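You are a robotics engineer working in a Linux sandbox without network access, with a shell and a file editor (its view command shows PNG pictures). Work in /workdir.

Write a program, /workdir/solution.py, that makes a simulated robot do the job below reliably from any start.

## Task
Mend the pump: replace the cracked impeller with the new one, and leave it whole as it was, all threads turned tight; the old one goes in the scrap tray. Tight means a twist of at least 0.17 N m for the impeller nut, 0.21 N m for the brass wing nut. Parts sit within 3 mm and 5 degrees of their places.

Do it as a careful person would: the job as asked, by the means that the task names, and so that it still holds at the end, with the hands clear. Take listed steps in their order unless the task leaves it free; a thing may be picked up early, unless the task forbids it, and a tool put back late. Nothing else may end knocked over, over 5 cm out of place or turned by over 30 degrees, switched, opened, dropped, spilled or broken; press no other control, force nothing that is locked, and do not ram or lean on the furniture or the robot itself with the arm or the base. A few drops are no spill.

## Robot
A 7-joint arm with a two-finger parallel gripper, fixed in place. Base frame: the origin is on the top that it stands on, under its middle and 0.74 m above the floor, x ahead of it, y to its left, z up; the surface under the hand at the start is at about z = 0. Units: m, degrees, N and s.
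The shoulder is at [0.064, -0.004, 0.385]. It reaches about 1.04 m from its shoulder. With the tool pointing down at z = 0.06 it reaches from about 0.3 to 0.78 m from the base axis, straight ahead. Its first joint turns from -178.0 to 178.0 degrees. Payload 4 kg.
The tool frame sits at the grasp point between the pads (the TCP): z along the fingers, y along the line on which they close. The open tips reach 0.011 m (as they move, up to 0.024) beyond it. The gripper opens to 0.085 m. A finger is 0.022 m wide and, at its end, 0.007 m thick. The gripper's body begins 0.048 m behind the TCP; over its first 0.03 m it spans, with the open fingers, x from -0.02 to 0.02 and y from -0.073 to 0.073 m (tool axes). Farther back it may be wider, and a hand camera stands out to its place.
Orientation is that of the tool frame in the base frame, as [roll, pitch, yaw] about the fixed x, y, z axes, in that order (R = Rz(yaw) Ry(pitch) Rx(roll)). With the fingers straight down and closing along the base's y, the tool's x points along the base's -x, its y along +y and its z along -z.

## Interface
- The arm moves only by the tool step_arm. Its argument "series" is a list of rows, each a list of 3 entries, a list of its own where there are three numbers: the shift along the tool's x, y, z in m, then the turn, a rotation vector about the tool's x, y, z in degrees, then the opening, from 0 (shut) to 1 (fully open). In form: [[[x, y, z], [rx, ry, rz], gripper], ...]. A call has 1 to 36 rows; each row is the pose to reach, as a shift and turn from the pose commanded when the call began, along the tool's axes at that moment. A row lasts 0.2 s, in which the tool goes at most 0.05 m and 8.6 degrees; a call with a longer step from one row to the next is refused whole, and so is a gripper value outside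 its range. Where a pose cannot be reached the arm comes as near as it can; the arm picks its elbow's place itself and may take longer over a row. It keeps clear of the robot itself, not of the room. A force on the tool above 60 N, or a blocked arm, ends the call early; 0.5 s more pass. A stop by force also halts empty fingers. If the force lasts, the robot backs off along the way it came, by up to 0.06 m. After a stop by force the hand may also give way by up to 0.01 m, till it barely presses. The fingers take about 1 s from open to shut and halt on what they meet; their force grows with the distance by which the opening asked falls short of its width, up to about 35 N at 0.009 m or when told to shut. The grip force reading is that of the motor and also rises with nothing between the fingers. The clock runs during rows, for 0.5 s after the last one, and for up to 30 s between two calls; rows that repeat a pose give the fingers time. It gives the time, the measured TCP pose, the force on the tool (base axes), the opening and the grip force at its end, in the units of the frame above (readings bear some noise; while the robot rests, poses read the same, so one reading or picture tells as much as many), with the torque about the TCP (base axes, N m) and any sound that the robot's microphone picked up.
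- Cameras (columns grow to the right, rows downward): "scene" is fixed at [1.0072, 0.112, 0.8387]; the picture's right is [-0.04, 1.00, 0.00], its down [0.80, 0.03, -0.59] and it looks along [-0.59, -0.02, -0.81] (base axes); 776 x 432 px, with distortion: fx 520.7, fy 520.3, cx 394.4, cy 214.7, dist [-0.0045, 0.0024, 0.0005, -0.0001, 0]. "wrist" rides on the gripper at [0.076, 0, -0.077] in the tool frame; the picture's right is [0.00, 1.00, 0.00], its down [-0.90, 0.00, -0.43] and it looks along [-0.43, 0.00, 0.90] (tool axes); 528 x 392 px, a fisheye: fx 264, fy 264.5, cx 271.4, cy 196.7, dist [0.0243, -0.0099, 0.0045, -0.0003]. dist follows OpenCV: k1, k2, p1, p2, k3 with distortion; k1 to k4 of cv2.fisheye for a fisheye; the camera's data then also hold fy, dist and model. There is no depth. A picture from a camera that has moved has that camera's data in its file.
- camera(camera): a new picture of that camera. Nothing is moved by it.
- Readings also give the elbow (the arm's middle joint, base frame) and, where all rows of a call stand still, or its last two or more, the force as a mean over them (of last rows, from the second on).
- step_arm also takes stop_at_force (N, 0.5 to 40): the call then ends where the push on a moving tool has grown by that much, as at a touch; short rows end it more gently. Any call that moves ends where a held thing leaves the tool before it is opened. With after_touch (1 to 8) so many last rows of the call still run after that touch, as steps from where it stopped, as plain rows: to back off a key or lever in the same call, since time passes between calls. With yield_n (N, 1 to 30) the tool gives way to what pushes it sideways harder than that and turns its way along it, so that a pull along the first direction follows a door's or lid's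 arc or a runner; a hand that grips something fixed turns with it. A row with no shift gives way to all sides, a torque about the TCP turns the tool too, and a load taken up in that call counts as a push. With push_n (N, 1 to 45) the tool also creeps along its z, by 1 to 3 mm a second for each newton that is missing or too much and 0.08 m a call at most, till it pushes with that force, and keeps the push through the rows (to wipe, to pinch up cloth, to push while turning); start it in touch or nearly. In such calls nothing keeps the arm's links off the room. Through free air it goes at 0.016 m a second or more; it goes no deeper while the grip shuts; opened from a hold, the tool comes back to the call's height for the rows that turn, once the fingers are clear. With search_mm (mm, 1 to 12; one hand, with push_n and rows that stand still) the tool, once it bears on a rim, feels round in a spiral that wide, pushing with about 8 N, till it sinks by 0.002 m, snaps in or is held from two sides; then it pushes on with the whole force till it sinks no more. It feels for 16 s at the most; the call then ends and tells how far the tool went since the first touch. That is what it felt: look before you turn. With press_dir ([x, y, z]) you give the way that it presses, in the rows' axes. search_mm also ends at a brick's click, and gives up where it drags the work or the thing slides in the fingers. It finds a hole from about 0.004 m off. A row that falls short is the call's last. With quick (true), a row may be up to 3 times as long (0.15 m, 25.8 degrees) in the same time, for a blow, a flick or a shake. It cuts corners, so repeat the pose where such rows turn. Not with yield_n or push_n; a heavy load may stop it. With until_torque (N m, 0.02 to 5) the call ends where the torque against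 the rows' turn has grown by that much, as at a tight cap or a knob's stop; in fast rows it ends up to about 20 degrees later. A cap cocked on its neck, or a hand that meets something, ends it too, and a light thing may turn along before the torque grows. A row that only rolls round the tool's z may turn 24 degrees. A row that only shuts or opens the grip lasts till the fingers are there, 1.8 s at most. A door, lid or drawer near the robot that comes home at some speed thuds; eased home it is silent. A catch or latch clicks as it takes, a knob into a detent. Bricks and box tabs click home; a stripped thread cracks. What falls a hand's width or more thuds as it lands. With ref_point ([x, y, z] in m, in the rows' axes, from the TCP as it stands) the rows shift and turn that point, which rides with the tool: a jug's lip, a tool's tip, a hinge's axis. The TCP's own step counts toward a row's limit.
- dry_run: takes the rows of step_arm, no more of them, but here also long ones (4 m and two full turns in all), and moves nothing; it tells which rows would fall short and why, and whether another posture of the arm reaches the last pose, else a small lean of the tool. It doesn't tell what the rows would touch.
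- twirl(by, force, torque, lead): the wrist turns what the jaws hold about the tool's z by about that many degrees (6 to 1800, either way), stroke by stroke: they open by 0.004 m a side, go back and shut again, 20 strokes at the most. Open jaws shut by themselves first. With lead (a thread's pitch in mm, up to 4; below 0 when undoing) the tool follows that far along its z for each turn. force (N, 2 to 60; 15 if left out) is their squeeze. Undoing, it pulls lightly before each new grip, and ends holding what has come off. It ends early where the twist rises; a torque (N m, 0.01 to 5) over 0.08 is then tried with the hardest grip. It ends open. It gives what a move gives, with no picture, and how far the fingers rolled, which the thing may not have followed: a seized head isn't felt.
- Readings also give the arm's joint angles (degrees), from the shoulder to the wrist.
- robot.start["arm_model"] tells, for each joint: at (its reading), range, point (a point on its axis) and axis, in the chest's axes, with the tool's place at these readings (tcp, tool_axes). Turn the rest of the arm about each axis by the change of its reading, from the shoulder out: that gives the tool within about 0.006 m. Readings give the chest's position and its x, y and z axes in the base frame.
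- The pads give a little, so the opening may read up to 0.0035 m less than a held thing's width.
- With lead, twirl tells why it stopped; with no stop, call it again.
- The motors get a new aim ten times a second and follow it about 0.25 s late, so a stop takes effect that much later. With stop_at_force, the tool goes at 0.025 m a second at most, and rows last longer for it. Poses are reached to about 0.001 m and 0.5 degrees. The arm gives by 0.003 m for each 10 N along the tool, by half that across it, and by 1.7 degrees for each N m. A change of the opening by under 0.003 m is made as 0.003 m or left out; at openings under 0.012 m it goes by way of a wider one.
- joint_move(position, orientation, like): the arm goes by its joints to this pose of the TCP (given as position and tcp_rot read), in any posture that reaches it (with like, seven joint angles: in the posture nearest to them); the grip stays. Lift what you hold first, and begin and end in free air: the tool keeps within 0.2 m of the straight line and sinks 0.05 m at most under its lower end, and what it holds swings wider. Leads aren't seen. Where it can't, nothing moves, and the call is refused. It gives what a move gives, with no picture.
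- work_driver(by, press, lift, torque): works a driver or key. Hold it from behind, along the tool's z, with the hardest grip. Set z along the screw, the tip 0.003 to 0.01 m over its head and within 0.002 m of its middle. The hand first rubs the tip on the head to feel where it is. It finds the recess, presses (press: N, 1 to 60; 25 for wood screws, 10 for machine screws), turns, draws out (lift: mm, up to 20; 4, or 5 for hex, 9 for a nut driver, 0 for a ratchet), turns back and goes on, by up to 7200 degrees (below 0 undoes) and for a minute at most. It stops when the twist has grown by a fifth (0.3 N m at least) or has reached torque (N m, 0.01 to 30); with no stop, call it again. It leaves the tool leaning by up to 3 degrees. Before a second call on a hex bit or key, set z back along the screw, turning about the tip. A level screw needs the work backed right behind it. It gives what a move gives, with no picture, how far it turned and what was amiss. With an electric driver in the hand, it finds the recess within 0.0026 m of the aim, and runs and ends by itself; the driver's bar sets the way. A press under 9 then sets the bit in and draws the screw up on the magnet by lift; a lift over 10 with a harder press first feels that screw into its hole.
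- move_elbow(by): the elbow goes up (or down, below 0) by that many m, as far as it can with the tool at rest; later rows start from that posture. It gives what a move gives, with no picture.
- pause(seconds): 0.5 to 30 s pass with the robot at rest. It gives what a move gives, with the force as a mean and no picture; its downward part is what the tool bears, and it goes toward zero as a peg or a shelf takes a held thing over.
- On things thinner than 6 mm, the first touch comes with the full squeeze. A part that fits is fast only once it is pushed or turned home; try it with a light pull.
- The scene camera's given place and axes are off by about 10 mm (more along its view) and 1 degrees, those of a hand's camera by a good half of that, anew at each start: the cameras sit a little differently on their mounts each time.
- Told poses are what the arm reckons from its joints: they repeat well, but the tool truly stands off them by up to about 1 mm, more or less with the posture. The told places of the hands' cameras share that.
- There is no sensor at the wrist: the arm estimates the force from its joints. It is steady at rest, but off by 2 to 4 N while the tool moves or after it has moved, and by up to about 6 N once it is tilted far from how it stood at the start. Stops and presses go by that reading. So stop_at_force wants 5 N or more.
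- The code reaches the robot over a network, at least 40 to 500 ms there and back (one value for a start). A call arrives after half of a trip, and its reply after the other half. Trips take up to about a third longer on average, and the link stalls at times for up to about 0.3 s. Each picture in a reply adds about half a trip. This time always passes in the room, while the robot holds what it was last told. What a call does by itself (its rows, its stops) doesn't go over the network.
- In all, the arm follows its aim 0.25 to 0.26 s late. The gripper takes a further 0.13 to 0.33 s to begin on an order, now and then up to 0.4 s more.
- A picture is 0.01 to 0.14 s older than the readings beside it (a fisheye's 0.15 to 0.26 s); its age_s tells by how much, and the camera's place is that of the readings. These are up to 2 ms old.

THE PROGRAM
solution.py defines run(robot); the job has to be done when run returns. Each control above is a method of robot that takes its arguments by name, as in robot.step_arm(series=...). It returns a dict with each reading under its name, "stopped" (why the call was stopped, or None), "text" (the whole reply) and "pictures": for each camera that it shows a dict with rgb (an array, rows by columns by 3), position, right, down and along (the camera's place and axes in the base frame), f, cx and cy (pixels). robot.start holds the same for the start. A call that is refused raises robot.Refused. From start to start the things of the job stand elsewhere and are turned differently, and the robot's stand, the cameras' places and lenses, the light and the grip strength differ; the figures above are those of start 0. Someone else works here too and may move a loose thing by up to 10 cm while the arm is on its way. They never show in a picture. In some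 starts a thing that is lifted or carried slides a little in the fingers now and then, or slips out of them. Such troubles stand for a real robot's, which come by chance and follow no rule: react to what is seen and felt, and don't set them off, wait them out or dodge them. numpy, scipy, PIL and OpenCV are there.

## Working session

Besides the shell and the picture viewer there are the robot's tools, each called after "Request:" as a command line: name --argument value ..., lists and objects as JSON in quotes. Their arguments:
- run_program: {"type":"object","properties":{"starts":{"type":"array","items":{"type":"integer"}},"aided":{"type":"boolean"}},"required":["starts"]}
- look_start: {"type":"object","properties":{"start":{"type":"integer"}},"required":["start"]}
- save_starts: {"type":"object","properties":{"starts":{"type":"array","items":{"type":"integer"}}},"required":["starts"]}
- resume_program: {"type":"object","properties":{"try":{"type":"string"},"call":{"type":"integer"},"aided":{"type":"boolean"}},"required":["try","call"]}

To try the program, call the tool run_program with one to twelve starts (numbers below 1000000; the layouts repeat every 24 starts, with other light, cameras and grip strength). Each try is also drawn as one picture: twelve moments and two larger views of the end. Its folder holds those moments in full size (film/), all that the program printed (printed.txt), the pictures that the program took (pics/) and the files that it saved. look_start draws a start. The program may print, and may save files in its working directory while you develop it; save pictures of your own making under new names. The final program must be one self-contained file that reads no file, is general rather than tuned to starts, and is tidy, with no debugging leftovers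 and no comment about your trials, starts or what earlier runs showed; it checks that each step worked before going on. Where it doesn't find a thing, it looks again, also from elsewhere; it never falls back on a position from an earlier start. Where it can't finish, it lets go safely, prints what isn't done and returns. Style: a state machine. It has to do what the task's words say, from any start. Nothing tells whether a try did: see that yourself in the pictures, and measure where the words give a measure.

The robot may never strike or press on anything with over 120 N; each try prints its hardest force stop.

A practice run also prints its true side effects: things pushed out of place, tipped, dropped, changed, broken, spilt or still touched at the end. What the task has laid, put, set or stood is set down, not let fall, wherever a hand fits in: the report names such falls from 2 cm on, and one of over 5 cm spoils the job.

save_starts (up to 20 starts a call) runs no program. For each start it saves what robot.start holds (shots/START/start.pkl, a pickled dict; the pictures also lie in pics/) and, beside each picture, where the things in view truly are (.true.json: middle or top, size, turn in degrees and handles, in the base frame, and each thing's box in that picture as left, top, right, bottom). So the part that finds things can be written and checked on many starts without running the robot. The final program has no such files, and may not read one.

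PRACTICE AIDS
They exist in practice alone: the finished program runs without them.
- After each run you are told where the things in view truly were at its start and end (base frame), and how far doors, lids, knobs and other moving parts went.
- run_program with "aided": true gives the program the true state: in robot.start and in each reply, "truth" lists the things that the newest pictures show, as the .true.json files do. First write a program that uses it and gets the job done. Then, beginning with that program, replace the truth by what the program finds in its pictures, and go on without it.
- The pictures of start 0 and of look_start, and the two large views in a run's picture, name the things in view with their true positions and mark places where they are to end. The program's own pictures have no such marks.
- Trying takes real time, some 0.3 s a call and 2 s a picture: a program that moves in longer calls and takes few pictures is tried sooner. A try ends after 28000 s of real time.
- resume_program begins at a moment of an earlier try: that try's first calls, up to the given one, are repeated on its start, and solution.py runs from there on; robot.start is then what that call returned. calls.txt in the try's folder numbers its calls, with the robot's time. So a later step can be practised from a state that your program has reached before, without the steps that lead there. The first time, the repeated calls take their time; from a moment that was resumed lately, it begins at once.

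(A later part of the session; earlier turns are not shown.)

```bash
cd /workdir/dev && cat 35_room.py
```

```text
# ---------------------------------------------------------------- room to move

MAP_RADIUS, MAP_CELL = 0.45, 0.01
PARKING_RADIUS = 0.21
GRASP_PITCHES, RELEASE_PITCHES = np.arange(-45, 61, 15), np.arange(-60, 91, 15)

# A way to take hold of a part, and the pitch at which it is set down again.
Lift = namedtuple("Lift", "place heading pitch opening gap release")
Load = namedtuple("Load", "part pose lift")       # what the hand holds, with its pose in the tool's frame


def tip_depth(opening):
    """How far the fingertips reach beyond the TCP."""
    return np.sqrt(0.0571 ** 2 - (opening / 2 - 0.005) ** 2) - 0.0331


def hand_balls(opening):
    """The hand and the wrist as balls (x, y, z, radius) in the tool's frame."""
    half, tip = opening / 2, tip_depth(opening)
    side = [(x, half + y, tip, 0) for x in (-0.011, 0.011) for y in (0, 0.007)]
    side += [(x, half + 0.0035, tip - z, 0.0035) for x in (-0.0075, 0, 0.0075) for z in (0.0035, 0.011, 0.02, 0.03)]
    side += [(0, half + 0.011, tip - 0.03, 0.011), (0, half + 0.014, tip - 0.046, 0.014),
             (0, half / 2 + 0.036, -0.045, 0.016), (0, 0.05, -0.068, 0.023), (0.055, 0.03, -0.17, 0.03)]
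    body = [(0, 0, -0.07, 0.022), (0, 0, -0.1, 0.042), (0, 0, -0.135, 0.042), (0.083, 0, -0.09, 0.027),
            (-0.052, 0, -0.1, 0.02), (0, 0, -0.18, 0.05), (0, 0, -0.245, 0.05), (0, 0, -WRIST_LENGTH, 0.06)]
    return np.vstack([side, np.array(side) * [1, -1, 1, 1], body])


def part_balls(kind, pose):
    points = put(np.vstack([solid[::max(1, len(solid) // 24)] for solid in kind.shape]), pose)
    return np.column_stack([points, np.zeros(len(points))])


def depth_below(balls, pitch):
    """How far balls in the tool's frame reach below the TCP at this pitch."""
    pitch = np.radians(pitch)[..., None]
    return (balls[..., 2] * np.cos(pitch) - balls[..., 0] * np.sin(pitch) + balls[..., 3]).max(axis=-1)


def carried(balls, rots, places):
    return np.einsum("nij,bj->nbi", rots, balls[:, :3]) + places[:, None]


def distance(points, solids):
    """How far these points lie outside all the convex solids, at the least."""
    flat, nearest = points.reshape(-1, 3).T.copy(), np.ones(points.size // 3)
    for solid in solids:
        gap = np.maximum(solid.min(axis=0)[:, None] - flat, flat - solid.max(axis=0)[:, None]).max(axis=0)
        near = gap < np.minimum(nearest, 0.08)
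        if near.any():
            faces = np.unique(ConvexHull(solid).equations.round(5), axis=0)
            gap[near] = np.maximum(gap[near], (faces[:, :3] @ flat[:, near] + faces[:, 3:]).max(axis=0))
        nearest = np.minimum(nearest, gap)
    return nearest.reshape(points.shape[:-1])


class Room:
    """A map of the bench round the pump, with the tall things on it that are no part of the job; plans grips."""

    def __init__(self, hand, centre, views):
        self.hand, self.centre = hand, centre
        self.cells = at_height(grid(centre, MAP_RADIUS, MAP_CELL), 0)
        patch, count = ndimage.label(self.covered(views))
        dark = ndimage.sum(self.share(views, "dark") > 0.5, patch, np.arange(count + 1))
        self.walls = ndimage.binary_fill_holes((dark[patch] > 15) & (patch > 0))
        self.shunned = np.zeros_like(self.walls)

    def share(self, views, colour):
        """For each cell, how much of that colour the views show there; not a number where none shows it."""
        clear = np.array([sample(view.clear, view.project(self.cells)) for view in views])
        shade = np.array([sample(view.shade[colour], view.project(self.cells)) for view in views])
        return np.where(clear.sum(axis=0) > 0.5, (clear * shade).sum(axis=0) / (clear.sum(axis=0) + 1e-6), np.nan)

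    def covered(self, views):
        return ndimage.binary_opening(self.share(views, "bench") < 0.4, np.ones((3, 3)))

    def shun(self, place):
        self.shunned |= apart(self.cells, place) < 0.04

    def distance_to(self, marked, points):
        """How far these points lie from the marked cells, as seen from above; below 0 among them."""
        if not marked.any():
            return np.ones(points.shape[:-1])
        signed = (ndimage.distance_transform_edt(~marked) - ndimage.distance_transform_edt(marked)) * MAP_CELL
        return sample(signed, (points[..., 1::-1] - self.cells[0, 0, 1::-1]) / MAP_CELL)

    def clearance(self, balls, rots, places, solids, rises=(0, 0.02, 0.05)):
        """The least gap round the hand as it comes straight down to each of these poses.

        The map shows more of a tall thing than stands there, so a pose that overlaps it a little is only the last choice.
        """
        centres, radii = carried(balls, rots, places), balls[:, 3]
        gaps = [distance(centres + rise * UP, solids) - radii for rise in rises]
        walls = np.maximum(self.distance_to(self.walls, centres), centres[..., 2] - HIGH_Z + 0.03) - radii
        return np.min(gaps + [np.maximum(walls, 0.004 + 0.07 * walls)], axis=(0, 2))

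    def plain_lift(self, part, solids, suits=lambda heading: True, least=0.004):
        """The usual grip of a standing part, from the heading with the most room; None if there is none."""
        handling = part.kind.handling
        place = part.pose.place + handling.height * UP
        middle = self.hand.bearing(place)
        headings = self.hand.handy(place, yaw_of(part.pose) + handling.turn, handling.period)
        headings = [heading for heading in headings + handling.period * np.arange(-9, 10)
                    if abs(heading - middle) <= WRIST_TURN and suits(heading)]
        rots, places = tool_axes(headings, 0), np.tile(place, (len(headings), 1))
        room = self.clearance(hand_balls(handling.opening), rots, places, solids) * self.hand.at_ease(rots, places)
        best = np.argmax((room > least) + np.minimum(room, 0.025) - 5e-5 * np.abs(np.array(headings) - middle))
        return Lift(place, headings[best], 0, handling.opening, handling.gap, 0) if room[best] > least else None

    def righting_lift(self, part, solids):
        """The cost and the grip by which tipping the hand brings a part that lies anyhow nearest to standing."""
        plans = [(np.inf, None)]
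        for spot in part.kind.handling.holds:
            directions = spot.directions @ part.pose.rot.T
            slopes = np.abs(directions[:, 2])
            level = directions[slopes <= min(slopes.min() + 0.03, 0.45)]
            if len(level):
                plans += self.lifts_at(part, spot, level, solids)
        return min(plans, key=lambda plan: plan[0])

    def lifts_at(self, part, spot, directions, solids):
        """The best lifts by this hold, with their costs."""
        middle, gap = put(spot.middle, part.pose), spot.width * np.linalg.norm(directions[0, :2])
        tip, shut = tip_depth(gap), hand_balls(gap + 0.005)
        which, side, pitch, shift, depth = np.array(list(itertools.product(
            range(len(directions)), (-90, 90), GRASP_PITCHES, (-0.006, 0, 0.006), (0.005, 0.011)))).T
        across = directions[which.astype(int)]
        headings = self.hand.handy(middle, bearing_of(across.T) + side)
        rots = tool_axes(headings, pitch)
        places = middle - rots[..., 0] * shift[:, None] - rots[..., 2] * (tip - depth)[:, None]
        floor = np.vstack(part.solids())[:, 2].min()
        places[:, 2] = np.maximum(places[:, 2], floor + 0.001 + depth_below(hand_balls(gap), pitch))
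        touches = [np.einsum("nij,ni->nj", rots, middle + end * across * spot.width / 2 - places) for end in (-1, 1)]
        purchase = np.min([np.minimum(tip - touch[:, 2], 0.011 - np.abs(touch[:, 0])) for touch in touches], axis=0)
        keep = (purchase > 0.0003) & self.hand.at_ease(rots, places)
        keep &= np.abs(headings - self.hand.bearing(middle)) <= WRIST_LIMIT
        keep[keep] = (distance(carried(shut, rots[keep], places[keep]), part.solids()) > shut[:, 3] - 0.001).all(axis=1)
        if not keep.any():
            return
        rots, places, headings, pitch, purchase = (x[keep] for x in (rots, places, headings, pitch, purchase))
        costs = self.release_costs(part, rots, places, hand_balls(gap + 0.022))
        cost = costs.min(axis=1) + 0.25 * np.abs(pitch) - 4000 * np.minimum(purchase, 0.005)
        for spare in (0.022, 0.01):
            hand = hand_balls(gap + spare)
            room = self.clearance(hand, rots, places, solids)
            free = (room > 0.001) & (self.clearance(hand, rots, places, part.solids()) > 0.001)
            total = np.where(free, cost - 4000 * np.minimum(room, 0.012) - 2000 * spare, np.inf)
            k = np.argmin(total)
            yield total[k], Lift(places[k], headings[k], pitch[k], gap + spare, gap, RELEASE_PITCHES[costs[k].argmin()])

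    @staticmethod
    def release_costs(part, rots, places, hand):
        """For each grip and each pitch: how badly the part would lie, and how far it would tip or fall to get there."""
        balls = part_balls(part.kind, part.pose)
        held = np.einsum("nij,nbi->nbj", rots, balls[:, :3] - places[:, None])
        held, axis = np.concatenate([held, 0 * held[..., :1]], axis=-1), part.pose.rot[:, 2] @ rots
        lying = np.array([tip for _, tip in part.kind.rests[1:]])
        costs = []
        for pitch in RELEASE_PITCHES:
            tilt = np.degrees(np.arccos(np.clip(axis @ tool_axes(0, pitch)[2], -1, 1)))
            rest = lying[np.abs(tilt[:, None] - lying).argmin(axis=1)] * (tilt > part.kind.handling.topples)
            fall = np.maximum(depth_below(hand, pitch) + 0.002 - depth_below(held, pitch), 0)
            costs.append(60 * (rest > 0) + 0.6 * rest + 0.8 * np.abs(tilt - rest) + 0.25 * abs(pitch)
                         + 2500 * fall + 1000 * (fall > 0.012))
        return np.column_stack(costs)

    def shove(self, part, solids):
        """How the shut fingers best push a part out into the open: from where, to where, at what heading and pitch."""
        hand, corners, middle = hand_balls(0), np.vstack(part.solids()), part.middle()
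        way, turn, pitch, run_up, length = np.array(list(itertools.product(
            range(0, 360, 10), range(0, 360, 30), (-30, -15, 0, 15, 30, 45, 60), (0.02, 0.05), (0.025, 0.05, 0.08)))).T
        ways, headings = at_height(unit(way).T, 0), self.hand.handy(middle, way + turn)
        rots = tool_axes(headings, pitch)
        toes = rots[..., 2] * tip_depth(0) - rots[..., 0] * 0.011 * np.sign(pitch)[:, None]
        behind = ((middle - corners) @ ways.T).max(axis=0) + run_up
        starts = middle - toes - ways * behind[:, None]
        starts[:, 2] = corners[:, 2].min() + 0.003 + depth_below(hand, pitch)
        ends, goals = starts + ways * (run_up + length - 0.008)[:, None], middle + ways * length[:, None]
        trail = np.linspace(middle, goals, 7)
        space = np.minimum(distance(trail, solids), self.distance_to(self.walls, trail))
        keep = (space.min(axis=0) > np.minimum(space[0], part.kind.radius) - 0.001) & (space[-1] > space[0] + 0.003)
        keep &= self.hand.at_ease(rots, starts) & self.hand.at_ease(rots, ends)
        keep &= np.abs(headings - self.hand.bearing(middle)) <= WRIST_LIMIT
        keep &= apart(goals, self.centre) < max(PARKING_RADIUS, apart(middle, self.centre))
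        room = np.where(keep, 0.008, -1)
        for places, things in ((starts, solids + part.solids()), (ends, solids)):
            room[keep] = np.minimum(room[keep], self.clearance(hand, rots[keep], places[keep], things))
            keep = room > -0.001
        for places in np.linspace(starts, ends, 8)[1:-1]:
            room[keep] = np.minimum(room[keep], self.clearance(hand, rots[keep], places[keep], solids, [0]))
        k = np.argmax((room > -0.001) + space[-1] + 8 * room - 0.2 * run_up - 1e-4 * np.abs(pitch) - 0.01 * (turn % 90 > 0))
        if room[k] <= -0.001:
            raise Trouble(f"the fingers cannot get at the {part.kind.name}")
        return starts[k], ends[k], headings[k], pitch[k]

    def parking(self, load, views, solids, pump):
        """Where the TCP is when the load stands on bare bench near the pump, and the heading that it has there."""
        part, pitch = part_balls(load.part.kind, load.pose), load.lift.release
        hand, covered = hand_balls(load.lift.opening), self.covered(views) | self.walls | self.shunned
        spots = self.cells[::2, ::2].reshape(-1, 3)
        spots = spots[(apart(spots, pump) < PARKING_RADIUS) & (np.abs(self.hand.reach(spots) - 0.5) < 0.18)]
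        spots = spots[np.minimum(distance(spots, solids), self.distance_to(covered, spots)) > load.part.kind.radius]
        if not len(spots):
            raise Trouble("there is no room on the bench")
        turns = np.arange(-120, 121, 30)
        spots, turns = np.repeat(spots, len(turns), axis=0), np.tile(turns, len(spots))
        headings = bearing_of((spots[:, :2] - self.hand.shoulder).T) + turns
        rots = tool_axes(headings, pitch)
        places = spots - rots @ put(load.part.kind.height / 2 * UP, load.pose)
        places[:, 2] = max(depth_below(part, pitch), depth_below(hand_balls(load.lift.gap), pitch) + 0.001)
        footprint = carried(part, rots, places) * [1, 1, 0]
        space = np.minimum(distance(footprint + 0.005 * UP, solids), self.distance_to(covered, footprint)).min(axis=1)
        room = self.clearance(hand, rots, places, solids)
        score = np.minimum(space, 0.05) + 2 * np.minimum(room, 0.025) - 0.1 * apart(spots, self.hand.pos)
        score -= 2e-5 * np.abs(turns)
        score[(space < 0.008) | (room < 0.004) | ~self.hand.at_ease(rots, places)] = -np.inf
        if not np.isfinite(score.max()):
            raise Trouble("there is no room on the bench")

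        def worth(k):
            """The part is laid so that the next grip can take it, or right it if it will not stand yet."""
            laid = Thing(load.part.kind)
            laid.pose = Pose(rots[k] @ load.pose.rot, places[k] + rots[k] @ load.pose.place)
            if tilt_of(laid.pose) > laid.kind.handling.topples:
                return score[k] - 0.001 * min(self.righting_lift(laid, solids)[0], 500)
            laid.pose = upright(spots[k], 0, yaw_of(laid.pose))
            return score[k] - (self.plain_lift(laid, solids, least=0.01) is None)

        best = max((np.argmax(np.where(turns == turn, score - 0.3 * np.abs(apart(spots, pump) - ring), -np.inf))
                    for turn in np.unique(turns) for ring in (0.15, 0.2)), key=worth)
        return places[best], headings[best]
```

```bash
cd /workdir/dev && cat 40_job.py
```

```text
# ---------------------------------------------------------------- the job

FAINT, PLAIN, SURE = 0.15, 0.3, 0.45        # qualities of a sighting
MOST_TROUBLES = 16


class Eye:
    """Takes the hand camera round the bench and keeps track of where the things are."""

    def __init__(self, robot, hand, things):
        self.robot, self.hand, self.things = robot, hand, things
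        self.mount = np.zeros(6)
        self.pump = self.room = None
        self.pump_views, self.tidy_views = [], []
        self.tray, self.housing = (next(thing for thing in things if thing.kind is kind) for kind in (TRAY, HOUSING))

    def solids(self, but=()):
        """The shapes of the motor and of all things but these, where they are known to be."""
        motor = [put(solid, self.pump) for solid in MOTOR_SHAPE + PINS]
        return motor + [solid for thing in self.things if thing not in but for solid in thing.solids()]

    def within_reach(self, place):
        return self.hand.reach(place) < 0.87

    def seat_of(self, part):
        return Pose(self.pump.rot, put(part.seat, self.pump))

    def view_from(self, place, turn, z):
        hand = self.hand
        place = hand.shoulder + unit(hand.bearing(place)) * np.clip(hand.reach(place), 0.2, 0.77)
        hand.rise(z)
        hand.opening = FULL_OPEN
        if hand.awkward():
            hand.rise(HIGH_Z + 0.05)
            hand.tidy_posture(at(place, HIGH_Z + 0.05), hand.bearing(place) + turn)
        hand.travel(place, hand.bearing(place) + turn, z)
        if hand.gap < FULL_OPEN - 0.003:
            hand.grip(FULL_OPEN)
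        reply = self.robot.camera(camera="wrist")
        dump('v', reply, self.mount.copy())  # DEV
        return View(reply["pictures"]["wrist"], self.mount)

    def look_at(self, place):
        """Two views from opposite sides of a place."""
        z = TRAVEL_Z if self.room.distance_to(self.room.walls, place[None])[0] > 0.1 else HIGH_Z
        side = 1 if self.hand.heading > self.hand.bearing(place) else -1
        return [self.view_from(place, turn * side, z) for turn in (80, -80)][::side]

    def first_places(self):
        """Where to look for the pump: where the scene camera points, then all round the arm."""
        scene, shoulder = self.robot.start["pictures"]["scene"], self.hand.shoulder
        aimed = np.array(scene["position"]) - np.array(scene["along"]) * scene["position"][2] / scene["along"][2]
        yield shoulder + unit(self.hand.bearing(aimed)) * np.clip(self.hand.reach(aimed), 0.35, 0.55)
        for turn in (0, 40, -40, 80, -80, 120, -120):
            yield shoulder + 0.48 * unit(turn)

    def survey(self):
        """Finds the pump, fits the camera's mount to it, and maps the bench round it."""
        for place in self.first_places():
            self.mount[:] = 0
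            self.hand.rise(HIGH_Z + 0.06)
            self.hand.tidy_posture(at(place, HIGH_Z + 0.06), self.hand.bearing(place))
            seen = find([self.view_from(place, 0, HIGH_Z + 0.06)], PUMP, place, 0.3)
            if seen.quality < FAINT or not 0.25 < self.hand.reach(seen.pose.place) < 0.75:
                continue
            views = [self.view_from(seen.pose.place, turn, HIGH_Z) for turn in (0, 100, -100)]
            seen = best_of([seen._replace(quality=0), find(views[:1], PUMP, seen.pose.place, 0.04)])
            seen = fit(views, PUMP, seen.pose, reaches=(12, 8, 5, 3, 2), calibrate=True)
            if seen.quality < SURE:
                continue
            views += [self.view_from(seen.pose.place, turn, 0.19) for turn in (-110, 0, 110)]
            seen = fit(views, PUMP, seen.pose, reaches=(8, 5, 3, 2, 2), calibrate=True)
            log('survey', seen.quality, seen.pose.place, yaw_of(seen.pose), self.mount * 1000)  # DEV
            if seen.quality > SURE:
                return self.map_bench(seen.pose, views)
        raise Trouble("the pump is nowhere to be seen")

    def map_bench(self, pump, views):
        self.place_pump(pump)
        loose = [thing for thing in self.things if not thing.fitted]
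        for thing in loose:
            seen = find(self.blinded(views, thing), thing.kind, pump.place, MAP_RADIUS, where=self.within_reach)
            thing.pose = seen.pose if seen.quality > FAINT else None
        self.room = Room(self.hand, pump.place, self.bare(views))

    def place_pump(self, pose):
        self.pump = pose
        for part in self.things:
            if part.fitted:
                part.pose = self.seat_of(part)

    def blinded(self, views, thing):
        """The views without all else that is known; the tray stays, as a thing may lie in it."""
        walls = self.room.cells[self.room.walls] if self.room else ()
        return [view.without(self.solids(but=(thing, self.tray)), walls) for view in views]

    def bare(self, views):
        """The views without all that is known."""
        tray = [put(solid, self.tray.pose) for solid in TRAY_SHAPE] if self.tray.pose else []
        return [view.without(self.solids() + tray) for view in views]

    def check_pump(self):
        """Looks at the pump, and follows it if it has been moved."""
        kind = CLOSED if self.housing.fitted else MOTOR
        for _ in range(3):
            self.pump_views = self.look_at(self.pump.place)
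            seen = fit(self.pump_views, kind, self.pump)
            if seen.quality < SURE:
                seen = best_of([seen, find(self.pump_views, kind, self.pump.place, 0.15)])
            yaw = yaw_of(self.pump) + wrap(yaw_of(seen.pose) - yaw_of(self.pump), 180)
            pose = upright(seen.pose.place, 0, yaw)
            log('  pump', seen.quality, (pose.place - self.pump.place)[:2] * 1000, yaw - yaw_of(self.pump))  # DEV
            if seen.quality < SURE or apart(put(STUDS, pose), put(STUDS, self.pump)).max() < 0.0015:
                return
            self.place_pump(pose)
            self.tidy_views = []

    def floor_under(self, place):
        """The height of the bench there, or of the tray's floor."""
        if self.tray.pose is None:
            return 0.0
        inside = np.abs((place - self.tray.pose.place) @ self.tray.pose.rot)[:2] < [0.064, 0.049]
        return TRAY_FLOOR * inside.all()

    def on_bench(self, views, thing, centre, radius):
        views = self.blinded(views, thing)
        seen = find(views, thing.kind, centre, radius, where=self.within_reach)
        if seen.pose and thing is not self.tray and self.floor_under(seen.pose.place):
            seen = find(views, thing.kind, seen.pose.place, 0.03, TRAY_FLOOR)
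        if seen.pose and thing.kind.period == 60 and tilt_of(seen.pose) < 1:
            seen = seen._replace(pose=upright(seen.pose.place, seen.pose.place[2], hex_yaw(views, seen.pose)))
        return seen

    def on_seat(self, views, part):
        """The best sighting of the part standing on its seat, or higher up on the same pin."""
        seat, kind = self.seat_of(part), part.kind
        slack = ON_BENCH + [0, 0, 0.01, 0, 0, 0]
        sightings = [fit(views, kind, upright(seat.place, z, yaw_of(seat) + turn), slack)
                     for z in np.arange(seat.place[2], 0.12, 0.006) for turn in range(0, 180 if kind is WING else 1, 20)]
        return best_of(seen for seen in sightings if apart(seen.pose.place, seat.place) < 0.003)

    def on_pump(self, part):
        """The best sighting of a part that lies on the pump in any way."""
        views, kind = self.pump_views, part.kind
        if kind.pieces[0].colour == "grey" and self.tidy_views:
            views = [view.compared(earlier) for view, earlier in zip(views, self.tidy_views)]
        alike = [thing for thing in self.things
                 if thing is not part and thing.kind.pieces[0].colour == kind.pieces[0].colour == "brass"]
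        views = [view.without([solid for thing in alike for solid in thing.solids()]) for view in views]
        floor = LID_Z if self.housing.fitted and part is not self.housing else FLANGE_Z
        resting = find(views, kind, self.pump.place, 0.07, floor)
        askew = find_askew(views, kind, self.pump.place, 0.07, FLANGE_Z, 0.15)
        sightings = [self.on_seat(views, part), askew._replace(quality=askew.quality - 0.08)]
        if resting.pose:
            sightings.append(best_of([resting, fit(views, kind, resting.pose, ANYHOW)]))
        log('  on pump', [round(float(seen.quality), 2) for seen in sightings])  # DEV
        return best_of(sightings)

    def look_for(self, thing, centre):
        """The best sighting of a thing about this place, checked from right above it.

        It counts for more where the thing was known to be.
        """
        at_pump = apart(centre, self.pump.place) < 0.07
        if at_pump:
            self.check_pump()
        seen = self.on_bench(self.pump_views if at_pump else self.look_at(centre), thing, centre, 0.22)
        above = self.on_pump(thing) if at_pump and thing is not self.tray else Sighting(None, 0.0)
        log('  look', thing.kind.name, centre[:2], seen.quality, above.quality)  # DEV
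        if seen.quality > max(FAINT, above.quality - 0.2) and apart(seen.pose.place, centre) > 0.04:
            seen = self.on_bench(self.look_at(seen.pose.place), thing, seen.pose.place, 0.05)
        if above.quality > max(seen.quality, SURE):
            seen = above
        expected = seen.pose and thing.pose and apart(seen.pose.place, thing.pose.place) < 0.015
        return seen._replace(quality=seen.quality + 0.12 * bool(expected))

    def search(self, thing, places):
        """Looks about one place after another till the thing is seen for sure; gives the best sighting."""
        best = Sighting(None, 0.0)
        for place in places:
            best = best_of([best, self.look_for(thing, place)])
            if best.quality > SURE:
                break
        return best

    def note(self, thing, pose):
        thing.pose = pose
        if tilt_of(pose) < 8:
            thing.pose = upright(pose.place, pose.place[2], yaw_of(pose))
            if thing.seat is not None and FLANGE_Z - 0.01 < pose.place[2] < 0.119:
                thing.fitted = apart(pose.place, self.seat_of(thing).place) < 0.003

    def places_round_pump(self):
        places = [self.pump.place + at(0.25 * unit(angle), 0) for angle in range(0, 360, 60)]
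        return [place for place in places if 0.22 < self.hand.reach(place) < 0.76
                and self.room.distance_to(self.room.walls, place[None])[0] > 0]


class Job:
    """The state machine. Each state is a method that returns the name of the next one."""

    def __init__(self, robot):
        self.robot, self.hand = robot, Hand(robot)
        self.wings = [Thing(WING, stud, True) for stud in STUDS]
        housing, nut = Thing(HOUSING, FLANGE_Z * UP, True), Thing(NUT, 0.109 * UP, True)
        old, new, self.tray = Thing(OLD, 0.084 * UP, True), Thing(NEW, 0.084 * UP), Thing(TRAY)
        self.eye = Eye(robot, self.hand, self.wings + [housing, nut, old, self.tray, new])
        self.steps = ([("strip", part) for part in self.wings + [housing, nut]] + [("scrap", old)]
                      + [("build", part) for part in [new, nut, housing] + self.wings])
        self.load = None

    @property
    def part(self):
        return self.steps[0][1]

    def run(self):
        state, troubles = "survey", 0
        while state != "end":
            try:
                log('==', state, self.part.kind.name if self.steps else '', self.hand.time)  # DEV
                state = getattr(self, state)()
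            except (Trouble, ValueError, self.robot.Refused) as trouble:
                troubles += 1
                print(f"Trouble in {state}: {trouble}")
                log('TROUBLE', state, trouble, self.hand.time)  # DEV
                if not isinstance(trouble, Trouble): log(__import__('traceback').format_exc())  # DEV
                state = "recover" if troubles < MOST_TROUBLES else "give_up"

    # -------- states

    def survey(self):
        self.eye.survey()
        return "next_step"

    def next_step(self):
        self.eye.check_pump()
        self.eye.tidy_views = self.eye.pump_views
        return self.steps[0][0] if self.steps else "inspect"

    def strip(self):
        """Takes the part off the pump and stands it on the bench."""
        if self.part.fitted:
            self.take_off(self.part)
            self.park()
        self.stand_up(self.part)
        return self.step_done()

    def scrap(self):
        """Sets the old impeller down in the tray."""
        old, tray = self.part, self.tray
        self.locate(tray)
        if old.fitted:
            self.take_off(old)
        else:
            self.grasp(old, self.stand_up(old))
        height = TRAY_FLOOR + old.kind.handling.height
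        self.set_down(at(tray.pose.place, height), self.hand.bearing(tray.pose.place))
        self.locate(old)
        if not self.eye.floor_under(old.middle()) or old.pose.place[2] > 0.02:
            raise Trouble("the cracked impeller is not in the tray")
        return self.step_done()

    def build(self):
        """Puts the part on its seat; a nut is turned tight."""
        part, hand = self.part, self.hand
        thread = part.kind.handling.thread
        self.grasp(part, self.stand_up(part))
        self.put_on(part)
        if thread:
            self.tighten(thread)
        self.let_go(part.kind.handling.opening)
        return self.step_done()

    def inspect(self):
        for wing in self.wings:
            seen = self.eye.on_seat(self.eye.pump_views, wing)
            log('  inspect', seen.quality, seen.pose and seen.pose.place)  # DEV
            if seen.quality < PLAIN or seen.pose.place[2] > wing.seat[2] + 0.004:
                self.steps.append(("build", wing))
                raise Trouble("a wing nut is not down on the housing")
        self.hand.rise(HIGH_Z)
        print("The pump is mended and tight; the cracked impeller is in the scrap tray.")
        return "end"

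    def recover(self):
        """Empties the hand and finds out where the part of this step has got to."""
        if self.eye.room is None:
            return "survey"
        self.empty_hand()
        if not self.steps:
            return "next_step"
        self.part.fitted = False
        self.locate(self.part)
        if not self.part.fitted:
            self.stand_up(self.part)
        self.eye.check_pump()
        return self.steps[0][0]

    def give_up(self):
        for ending in (self.empty_hand, lambda: self.let_go(0.06), lambda: self.hand.rise(HIGH_Z)):
            try:
                ending()
            except (Trouble, self.robot.Refused) as trouble:
                print(f"Trouble in letting go: {trouble}")
        print("Not done: " + ", ".join(f"{state} the {part.kind.name}" for state, part in self.steps))
        return "end"

    def step_done(self):
        self.steps.pop(0)
        return "next_step"

    # -------- finding and fetching

    def locate(self, thing):
        """Looks for a thing where it was last, on and about the pump, on its seat by touch, and farther off."""
        eye, last = self.eye, self.eye.pump.place if thing.pose is None else thing.middle()
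        seen = eye.search(thing, ([last] if apart(last, eye.pump.place) > 0.07 else []) + [eye.pump.place])
        if seen.quality <= SURE:
            if self.feels_seated(thing):
                return
            seen = best_of([seen, eye.search(thing, sorted(eye.places_round_pump(), key=lambda p: apart(p, last)))])
        if seen.quality < PLAIN:
            raise Trouble(f"the {thing.kind.name} is nowhere to be seen")
        eye.note(thing, seen.pose)
        report(eye, thing, seen)  # DEV

    def feels_seated(self, thing):
        """Shuts the fingers where they would take the thing off its seat: is it there?"""
        if not self.steps or thing is not self.part or thing.kind is WING:
            return False
        last, thing.pose = thing.pose, self.eye.seat_of(thing)
        try:
            self.grasp(thing, self.seat_lift(thing))
            thing.fitted = True
        except Trouble:
            thing.pose = last
        self.let_go(thing.kind.handling.opening)
        return thing.fitted

    def stand_up(self, part):
        """Brings the part to stand on the bench where its plain grip can take it, and returns that grip."""
        eye, hand = self.eye, self.hand

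        def suits(heading):
            seat = eye.seat_of(part)
            return abs(self.seating_heading(part, yaw_of(part.pose) - heading) - hand.bearing(seat.place)) < 120

        for _ in range(9):
            if not part.fitted:
                self.locate(part)
            if part.fitted:
                self.take_off(part)
            else:
                standing = tilt_of(part.pose) < 1 and abs(part.pose.place[2] - eye.floor_under(part.middle())) < 0.002
                lift = standing and eye.room.plain_lift(part, eye.solids(but=[part]), suits)
                if lift:
                    return lift
                _, lift = eye.room.righting_lift(part, eye.solids(but=[part]))
                if lift is None:
                    self.push_out(part)
                    continue
                log('  righting', tilt_of(part.pose), [round(float(x), 3) for x in lift[1:]], lift.place)  # DEV
                self.grasp(part, lift, narrower=lift.gap)
            self.park()
        raise Trouble(f"the {part.kind.name} does not come to stand")

    def reach_down(self, place, heading, pitch, opening):
        hand = self.hand
        hand.opening = opening
        hand.travel(place, heading, max(TRAVEL_Z, place[2] + 0.07))
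        if pitch:
            hand.move(pitch=pitch)
        hand.line_up(place + 0.05 * UP)
        hand.feel_down(place[2], 7.0, 0.005)
        if hand.pos[2] > place[2] + 0.003:
            raise Trouble("something is in the way of the fingers")

    def push_out(self, part):
        """Slides a part that the fingers cannot get round out into the open."""
        start, end, heading, pitch = self.eye.room.shove(part, self.eye.solids(but=[part]))
        log('  shove', start, end, heading - self.hand.bearing(start), pitch)  # DEV
        with self.hand.attempt(start, heading, pitch):
            self.reach_down(start, heading, pitch, 0.0)
            self.hand.move(end, step=0.005, free=False, stop_at_force=10.0)
        part.pose = part.pose._replace(place=part.pose.place + at(self.hand.pos - start, 0))
        self.hand.move(self.hand.aim + 0.05 * (start - end))
        self.hand.rise(TRAVEL_Z)

    def grasp(self, part, lift, narrower=0.006):
        """Takes hold of a part; it may shift into a grip that is narrower than planned by so much."""
        hand = self.hand
        with hand.attempt(*lift[:3]):
            self.reach_down(*lift[:4])
            log('  grasp', part.kind.name, hand.pos, lift.heading - hand.bearing(lift.place))  # DEV
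            if not max(lift.gap - narrower, 0.002) < hand.grip(0) < lift.gap + 0.005:
                raise Trouble(f"the fingers missed the {part.kind.name}")
        rot = tool_axes(lift.heading, lift.pitch)
        pose = Pose(rot.T @ part.pose.rot, (part.pose.place - lift.place) @ rot)
        self.load = Load(part, pose, lift._replace(gap=min(lift.gap, hand.gap)))

    def check_load(self):
        if self.hand.gap < max(0.5 * self.load.lift.gap, 0.002):
            raise Trouble(f"the {self.load.part.kind.name} slipped out of the fingers")

    def carry(self, place, heading):
        """Takes the load over the pump's height to above a place."""
        hand, (part, pose, lift) = self.hand, self.load
        balls = np.vstack([part_balls(part.kind, pose), hand_balls(lift.gap)])
        pitches = np.linspace(min(lift.pitch, lift.release, 0), max(lift.pitch, lift.release, 0), 7)
        z = OVER_PUMP_Z + depth_below(balls, pitches).max()
        hand.rise(z, 0.01)
        self.check_load()
        hand.travel(place, heading, z, 0.025)
        if lift.release:
            hand.move(pitch=lift.release, rest=2)
        self.check_load()

    def park(self):
        eye = self.eye
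        self.set_down(*eye.room.parking(self.load, eye.bare(eye.pump_views), eye.solids(but=[self.load.part]),
                                        eye.pump.place))

    def set_down(self, place, heading):
        hand, (part, pose, lift) = self.hand, self.load
        with hand.attempt(place, heading, lift.release):
            self.carry(place, heading)
            hand.move(place + 0.06 * UP, step=0.02)
            if not hand.feel_down(place[2] + 0.012, 7.0, 0.005):
                hand.feel_down(place[2] - 0.012)
        self.check_load()
        log('  down', hand.pos[2] - place[2], place, heading - hand.bearing(place))  # DEV
        if hand.pos[2] > place[2] + 0.015:
            self.eye.room.shun(place)
            raise Trouble(f"something is in the way where the {part.kind.name} is to stand")
        self.let_go(lift.opening)

    def let_go(self, opening):
        """Opens the fingers and draws them up; a load is noted where it was left."""
        hand = self.hand
        if self.load:
            part, pose, _ = self.load
            part.pose = Pose(hand.rot @ pose.rot, hand.pos + hand.rot @ pose.place)
        self.load = None
        hand.grip(opening)
        hand.rise(max(hand.aim[2] + 0.05, TRAVEL_Z))

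    def empty_hand(self):
        """Puts down on the bench what the fingers still hold, unless it is fast on the pump."""
        hand = self.hand
        if self.load and hand.grip(0) > max(0.5 * self.load.lift.gap, 0.002) and hand.comes_free():
            self.load.part.fitted = False
            self.park()
        elif self.load or hand.gap < FULL_OPEN - 0.003:
            self.let_go(self.load.lift.opening if self.load else max(hand.opening, min(hand.gap + 0.02, FULL_OPEN)))

    # -------- work on the pump

    def seat_lift(self, part):
        handling = part.kind.handling
        place = part.pose.place + handling.height * UP
        about = -40 if handling.thread else 0
        heading = self.hand.handy(place, yaw_of(part.pose) + handling.turn, handling.period, about)
        return Lift(place, heading, 0, handling.opening, handling.gap, 0)

    def take_off(self, part):
        """Grips the part on the pump, undoes it if it is a nut, and ends with it loose in the hand."""
        hand, seat, thread = self.hand, self.eye.seat_of(part), part.kind.handling.thread
        yaw = yaw_of(seat)
        if part.kind is WING:
            seen = self.eye.on_seat(self.eye.pump_views, part)
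            if seen.quality < PLAIN:
                raise Trouble("the wing nut is not seen on its stud")
            part.pose, yaw = seen.pose, yaw_of(seen.pose)
        z = part.pose.place[2] if part.pose.place[2] > seat.place[2] + 0.002 else seat.place[2]
        part.pose = upright(seat.place, z, yaw)
        self.grasp(part, self.seat_lift(part))
        if thread and not hand.comes_free():
            first = hand.bearing(seat.place) + 90 - hand.heading
            halves = int(np.ceil((360 * (thread.start - z) / thread.pitch + 150 - first) / 180))
            hand.strokes([first] + [180] * max(halves, 0), thread.pitch, thread.opening)
            for tries in itertools.count():
                if hand.comes_free():
                    break
                if tries > 6:
                    raise Trouble(f"the {part.kind.name} does not come undone")
                hand.strokes([None, 180], thread.pitch, thread.opening)
        part.fitted = False

    def seating_heading(self, part, yaw_in_hand):
        seat = self.eye.seat_of(part)
        return self.hand.handy(seat.place, yaw_of(seat) - yaw_in_hand, part.kind.period)

    def put_on(self, part):
        """Lowers the held part over its pin, feeling round if it does not go down; a nut is started on its thread."""
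        hand, handling, seat = self.hand, part.kind.handling, self.eye.seat_of(part).place
        thread = handling.thread
        if thread:
            heading, rests, slack, swings = hand.bearing(seat) + WRIST_TURN, thread.start, 0.0045, []
        else:
            heading = self.seating_heading(part, yaw_of(part.pose) - self.load.lift.heading)
            rests, slack, swings = seat[2], 0.007, [1.5, -1.5] if part.kind is HOUSING else [12, -12, 24, -24]
        shifts = [0.0014 * unit(heading + angle) for angle in (0, 180, 90, 270)]
        above = OVER_PUMP_Z - 0.01 + handling.height
        self.carry(seat, heading)
        for shift, swing in [(0, 0)] + [(0, swing) for swing in swings] + [(shift, 0) for shift in shifts]:
            hand.move(heading=heading + swing)
            hand.line_up(at(seat[:2] + shift, above))
            hand.feel_down(rests + handling.height - 0.005, 6.0)
            self.check_load()
            high = hand.pos[2] - handling.height - rests
            log('  rests', high, shift, swing)  # DEV
            if abs(high) < slack and (not thread or self.catches(thread)):
                part.fitted = True
                return
            hand.rise(above, 0.005)
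        raise Trouble(f"the {part.kind.name} does not go on")

    def catches(self, thread):
        """Turns a nut as far as the wrist goes in one grip: has it caught the thread?"""
        self.hand.strokes([-2 * WRIST_TURN], thread.pitch, thread.opening)
        return not self.hand.comes_free()

    def tighten(self, thread):
        """Runs a started nut down, then turns it on in small steps, weighing the twist by letting go after each."""
        hand, started = self.hand, 2 * WRIST_TURN
        handling, middle = self.load.part.kind.handling, hand.bearing(hand.pos)
        hand.grip(thread.opening)
        hand.move(at(hand.aim, thread.start + handling.height + 0.001 - thread.pitch * started / 360), free=False)
        halves, rest = divmod(thread.play - started - 135, 180)
        hand.strokes([None, -135] + [-180] * halves + [-rest], thread.pitch, thread.opening)
        twists = [0.0]
        while twists[-1] < thread.twist and len(twists) < 60:
            step = 7 if max(twists) > 0.1 else 18
            back = [None] if hand.heading - step < middle - WRIST_TURN else []
            hand.strokes(back + [-step], 0, thread.opening, 5)
            twists.append(hand.weigh_twist(handling.gap + 0.009))
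        log('  twists', np.round(twists, 2).tolist())  # DEV
        if max(twists) < thread.least + 0.03:
            raise Trouble(f"the {self.load.part.kind.name} does not get tight")


def run(robot):
    Job(robot).run()
```

```bash
cd /workdir/dev && cat stage.py dbg.py ed.py brief.py t_re.py t_mc.py; ls ../runs 2>/dev/null | tail -30; ls ..
```

```text
# ---- practice only: lets go of the load on the way, to rehearse the recovery
MOST_TROUBLES = 60
_carry, _done, _RNG = Job.carry, set(), []
def _staged(self, place, heading):
    if not _RNG: _RNG.append(np.random.default_rng(int(self.robot.start['pictures']['wrist']['rgb'].sum())))
    rng, hand, (part, pose, lift) = _RNG[0], self.hand, self.load
    key = len(self.steps)
    if key in _done or lift.pitch or lift.release: return _carry(self, place, heading)
    _done.add(key)
    if rng.random() > 0.6: return _carry(self, place, heading)
    z = OVER_PUMP_Z + depth_below(part_balls(part.kind, pose), np.array([0.0])).max()
    hand.rise(z, 0.01)
    pump, here, there = self.eye.pump.place, hand.aim, at(place, z)
    line = np.linspace(here, there, 40)
    want = rng.uniform(0.015, 0.075 + part.kind.radius)
    k = np.argmin(np.abs(apart(line, pump) - want))
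    poses = hand.path(hand.commanded(), line[min(k + 3, 39)], hand.heading, 0, 0.012, 7.5)
    poses = poses[:1] * max(0, 4 - len(poses)) + poses
    poses[-3:] = [p._replace(opening=lift.opening) for p in poses[-3:]]
    log('STAGED', part.kind.name, 'at r', apart(line[k], pump))
    hand.follow(poses)
    raise Trouble('staged drop')
Job.carry = _staged
_run = run
def run(robot):
    import builtins
    global print
    print = lambda *a, **k: builtins.print(*a, **k) if k or not str(a[0]).startswith('Trouble in') else None
    _run(robot)
import pickle as _pk, time as _tm
_N = [0]
_TRUTH = []
def trace(hand, reply):
    hand.time = reply['time']
    known=('time','position','tcp_rot','contact_force','wrist_torque','finger_gap','gripper_force','joint angles','elbow','chest','joints allow','mean force','truth','taken')
    ex=[l for l in reply['text'].split('\n') if not l.startswith(known) and 'as much as was asked' not in l and 'amount asked' not in l]
    if ex: log('   !!', reply['time'], ' | '.join(ex)[:300])
    with open('trace.txt','a') as f: print(reply['time'],reply['position'],reply['tcp_rot'],reply['contact_force'],reply['wrist_torque'],reply['finger_gap'],reply['gripper_force'],reply['joint angles'],(reply['stopped'] or '')[:60],file=f)
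def dump(tag, reply, extra=None):
    _N[0]+=1
    r=dict(reply); r['extra']=extra
    _pk.dump(r,open(f'{_N[0]:03d}_{tag}.pkl','wb'))
    _TRUTH[:]=reply.get('truth',[])
    return reply
def log(*a):
    with open('log.txt','a') as f: print(*[np.round(x,4) if isinstance(x,(np.ndarray,float,np.floating)) else x for x in a],file=f)
_NAMES={'wing nut':'brass wing nut','housing':'pump housing','new impeller':'impeller','scrap tray':'scrap tray inside'}
def report(eye, thing, seen):
    m=thing.middle(); ts=[t for t in _TRUTH if t['name']==_NAMES.get(thing.kind.name,thing.kind.name)]
    if thing.kind is HOUSING: m=put([0,-0.017,0.026],thing.pose)
    s=''
    if ts:
        t=min(ts,key=lambda t:np.linalg.norm(np.array(t.get('centre',t.get('top')))-m))
        s='ERR %s yaw %.0f truetilt %s'%(np.round((m-t.get('centre',t.get('top')))*1000),wrap(yaw_of(thing.pose)-t['yaw'],thing.kind.period),t.get('tilt'))
    log('  found#%d'%_N[0],thing.kind.name,m,'tilt %.0f q%.2f'%(tilt_of(thing.pose),seen.quality),'fitted' if thing.fitted else '',s)
def sub(f,a,b,n=1):
    f='/workdir/dev/'+f; s=open(f).read(); assert a in s,(f,a); open(f,'w').write(s.replace(a,b,n))
def between(f,a,b,new):
    f='/workdir/dev/'+f; s=open(f).read(); i=s.index(a); j=s.index(b,i) if b else len(s); open(f,'w').write(s[:i]+new+s[j:])
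import sys,re
# brief.py run_dir [from to]: the recovery story of a run, in short
def brief(d):
    out=[];last=None
    for l in open(d+'/log.txt'):
        l=l.rstrip()
        if l.startswith('STAGED'): s='\n  DROP '+l[7:].replace('impeller nut','nut').replace(' at r','')
        elif l.startswith('TROUBLE'):
            s='' if 'staged' in l else '!'+re.sub(r'stopped in row \d+: ','',l.split(' ',2)[2])
        elif 'righting' in l: m=re.search(r'righting (\S+) \[(.*?)\]',l); a=m.group(2).split(', '); s='R%.0f:%.0f>%.0f/%.0f'%(float(a[1]),float(a[1]),float(a[4]),1000*float(a[3])); s='R'+s.split(':')[1]
        elif 'shove' in l: s='SHOVE'
        elif 'found#' in l:
            m=re.search(r'#(\d+) ([a-z ]+) \[(.*?)\] tilt (\d+) q([\d.]+) (fitted)? ?(ERR \[(.*?)\] yaw (\S+) truetilt (\S+))?',l)
            if not m: out.append('?'+l[:70]); continue
            z=float(m.group(3).split()[2]); bad=''
            if m.group(7) and 'tray' not in l:
                e=max(abs(float(x)) for x in m.group(8).split())
                if e>3 or abs(float(m.group(10))-float(m.group(4)))>8: bad='(BAD %.0fmm t%s)'%(e,m.group(10))
            elif not m.group(7): bad='(no truth)'
            s='#%s:t%s%s%s%s'%(m.group(1),m.group(4),'/z%.0f'%(z*1000) if z>.04 else '','F' if m.group(6) else '',bad)+('q'+m.group(5) if float(m.group(5))<.5 else '')
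            if m.group(4)=='0' and z<.04 and not bad and float(m.group(5))>=.5: s='.'
        elif l.startswith('== next_step'): s='|'
        else: continue
        out.append(s)
    t=' '.join(x for x in out if x)
    t=re.sub(r'(\. )+','. ',t); t=re.sub(r'(\| \. ?)+','| ',t)
    return t
for d in sys.argv[1:]: print(d[-8:],brief(d)[:2200])
# re-run the finds of logged runs with the present sight code: python3 t_re.py 'runs/025_*' [kinds]
exec(open('/workdir/dev/off.py').read())
import re
KIND={k.name:k for k in (WING,NUT,NEW,OLD,HOUSING,TRAY)}
def cases(pattern,names=None):
    for d in sorted(glob.glob('/workdir/'+pattern)):
        for l in open(d+'/log.txt'):
            m=re.match(r'  found#(\d+) ([a-z ]+) \[(.*?)\] tilt (\d+) q([\d.]+)',l)
            if m and (not names or m.group(2) in names):
                n=int(m.group(1)); mount=load(d+f'/{n:03d}_v.pkl')['extra']
                yield d[-8:],n,KIND[m.group(2)],np.array(m.group(3).split(),float),float(m.group(4)),float(m.group(5)),[view(d+f'/{k:03d}_v.pkl',mount) for k in (n-1,n)]
if __name__=='__main__':
    out={}
    for d,n,kind,c,tilt,q,vs in cases(sys.argv[1],sys.argv[2].split(',') if len(sys.argv)>2 else None):
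        s=find(vs,kind,c,.03,0.004*(kind is OLD))
        e=np.linalg.norm(put([0,-0.017*(kind is HOUSING),kind.height/2],s.pose)-c)*1000 if s.pose else 99
        out.setdefault(kind.name,[]).append((q,s.quality))
        if e>1.5 or s.quality<q-.08 or abs(tilt_of(s.pose)-tilt)>3: print(d,n,kind.name,'q %.2f -> %.2f moved %.1f tilt %.0f -> %.0f'%(q,s.quality,e,tilt,tilt_of(s.pose) if s.pose else -1))
    for k,v in out.items(): v=np.array(v); print(k,len(v),'min',v.min(0).round(2),'p10',np.percentile(v,10,axis=0).round(2),'mean',v.mean(0).round(2))
exec(open('/workdir/dev/off.py').read())
def trace(*a): pass
def log(*a): print(*a)
for f in ('20_hand','35_room','40_job'): exec(open(f'/workdir/dev/{f}.py').read())
class R:
    def __init__(s,o): s.start=o
K=dict(wing=WING,nut=NUT,new=NEW,housing=HOUSING)
rng=np.random.default_rng(0)
jobs=[]
for d,(m,pump) in list(CAL.items())[::3]:
    job=Job(R(load(glob.glob(d+'/001_*.pkl')[0]))); eye=job.eye; eye.mount[:]=m
    cal=[view(f,eye.mount) for f in sorted(glob.glob(d+'/*_cal.pkl'))[:6]]
    eye.map_bench(pump,cal); eye.pump_views=[cal[2],cal[4]]; job.bare=eye.bare(eye.pump_views); job.hand.pos=pump.place; jobs.append(job)
for k in sys.argv[1].split(','):
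    kind=K[k]; res=[]; t0=time.time()
    for n in range(int(sys.argv[2])):
        job=jobs[n%len(jobs)]; eye=job.eye; pump=eye.pump
        sol=eye.solids(but=[t for t in eye.things if t.kind is NEW or t.kind is OLD or (t.fitted and (k!='wing' or t.kind is WING))])
        part=Thing(kind,np.zeros(3))
        while True:
            turn,tip=kind.rests[rng.integers(len(kind.rests))]; rot=spin('z',rng.uniform(0,360))@spin('zx',[turn,tip])
            r=rng.uniform(0.06,0.09+kind.radius*2); c=pump.place+at(r*unit(rng.uniform(0,360)),0)
            part.pose=Pose(rot,c-rot[:,2]*[1,1,0]*kind.height/2-UP*(np.vstack(kind.shape)@rot[2]).min())
            pts=np.vstack(part.solids())
            if distance(pts,sol).min()>0.002 and eye.room.distance_to(eye.room.walls,pts).min()>0 and not eye.floor_under(c): break
        seq=[]
        for it in range(5):
            if tilt_of(part.pose)<1 and eye.room.plain_lift(part,sol): seq.append('ok'); break
            cost,lift=eye.room.righting_lift(part,sol)
            if lift is None:
                try: s,e,h,p=eye.room.shove(part,sol)
                except Trouble: seq.append('STUCK'); break
                L=np.linalg.norm(e-s); part.pose=part.pose._replace(place=part.pose.place+(e-s)/L*{37:.025,67:.025,62:.05,92:.05,122:.08}[round(L*1000)]); seq.append('push%.0f/%.0f'%(L*1000,p)); continue
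            rot=tool_axes(lift.heading,lift.pitch); L=Load(part,Pose(rot.T@part.pose.rot,(part.pose.place-lift.place)@rot),lift)
            try: p,h=eye.room.parking(L,job.bare,sol,pump.place)
            except Trouble: seq.append('NOROOM'); break
            rot=tool_axes(h,lift.release); part.pose=Pose(rot@L.pose.rot,p+rot@L.pose.place); t=tilt_of(part.pose); seq.append('%.0f>%.0f:%.0f'%(lift.pitch,lift.release,t))
            lying=np.array([x for _,x in kind.rests[1:]]); rest=0 if t<=kind.handling.topples else lying[np.abs(lying-t).argmin()]
            ax=np.cross([0,0,1],part.pose.rot[:,2]); m=part.middle()
            rot=Rotation.from_rotvec(ax/max(np.linalg.norm(ax),1e-9)*np.radians(rest-t)).as_matrix()@part.pose.rot
            part.pose=Pose(rot,at(m,0)-rot[:,2]*[1,1,0]*kind.height/2-UP*(np.vstack(kind.shape)@rot[2]).min())
        res.append('r%.0f t%d %s'%(r*1000,tip,' '.join(seq))+('' if 'ok' in seq else ' [n%d reach%.2f ang%.0f pang%.0f wall%.2f]'%(n%len(jobs),job.hand.reach(pump.place),wrap(bearing_of(c-pump.place)-job.hand.bearing(pump.place)),wrap(bearing_of(c-pump.place)-yaw_of(pump)),eye.room.distance_to(eye.room.walls,c[None])[0])))
    print(k,'%.0fs'%(time.time()-t0),'stuck',sum('ok' not in x for x in res),'/',len(res)); print(' | '.join(sorted([x for x in res if 'ok' not in x or 'push' in x],key=lambda x:int(x[1:].split()[0]))))
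022_start113
022_start114
023_start0
024_start1
024_start5
024_start8
025_start120
025_start122
025_start123
025_start124
025_start126
025_start127
025_start129
025_start130
025_start131
025_start132
025_start133
025_start134
026_start132
026_start135
026_start136
026_start137
026_start138
026_start139
026_start140
026_start141
026_start142
026_start143
026_start145
026_start149
__pycache__
dev
pics
runs
shots
solution.py
start0
v
```

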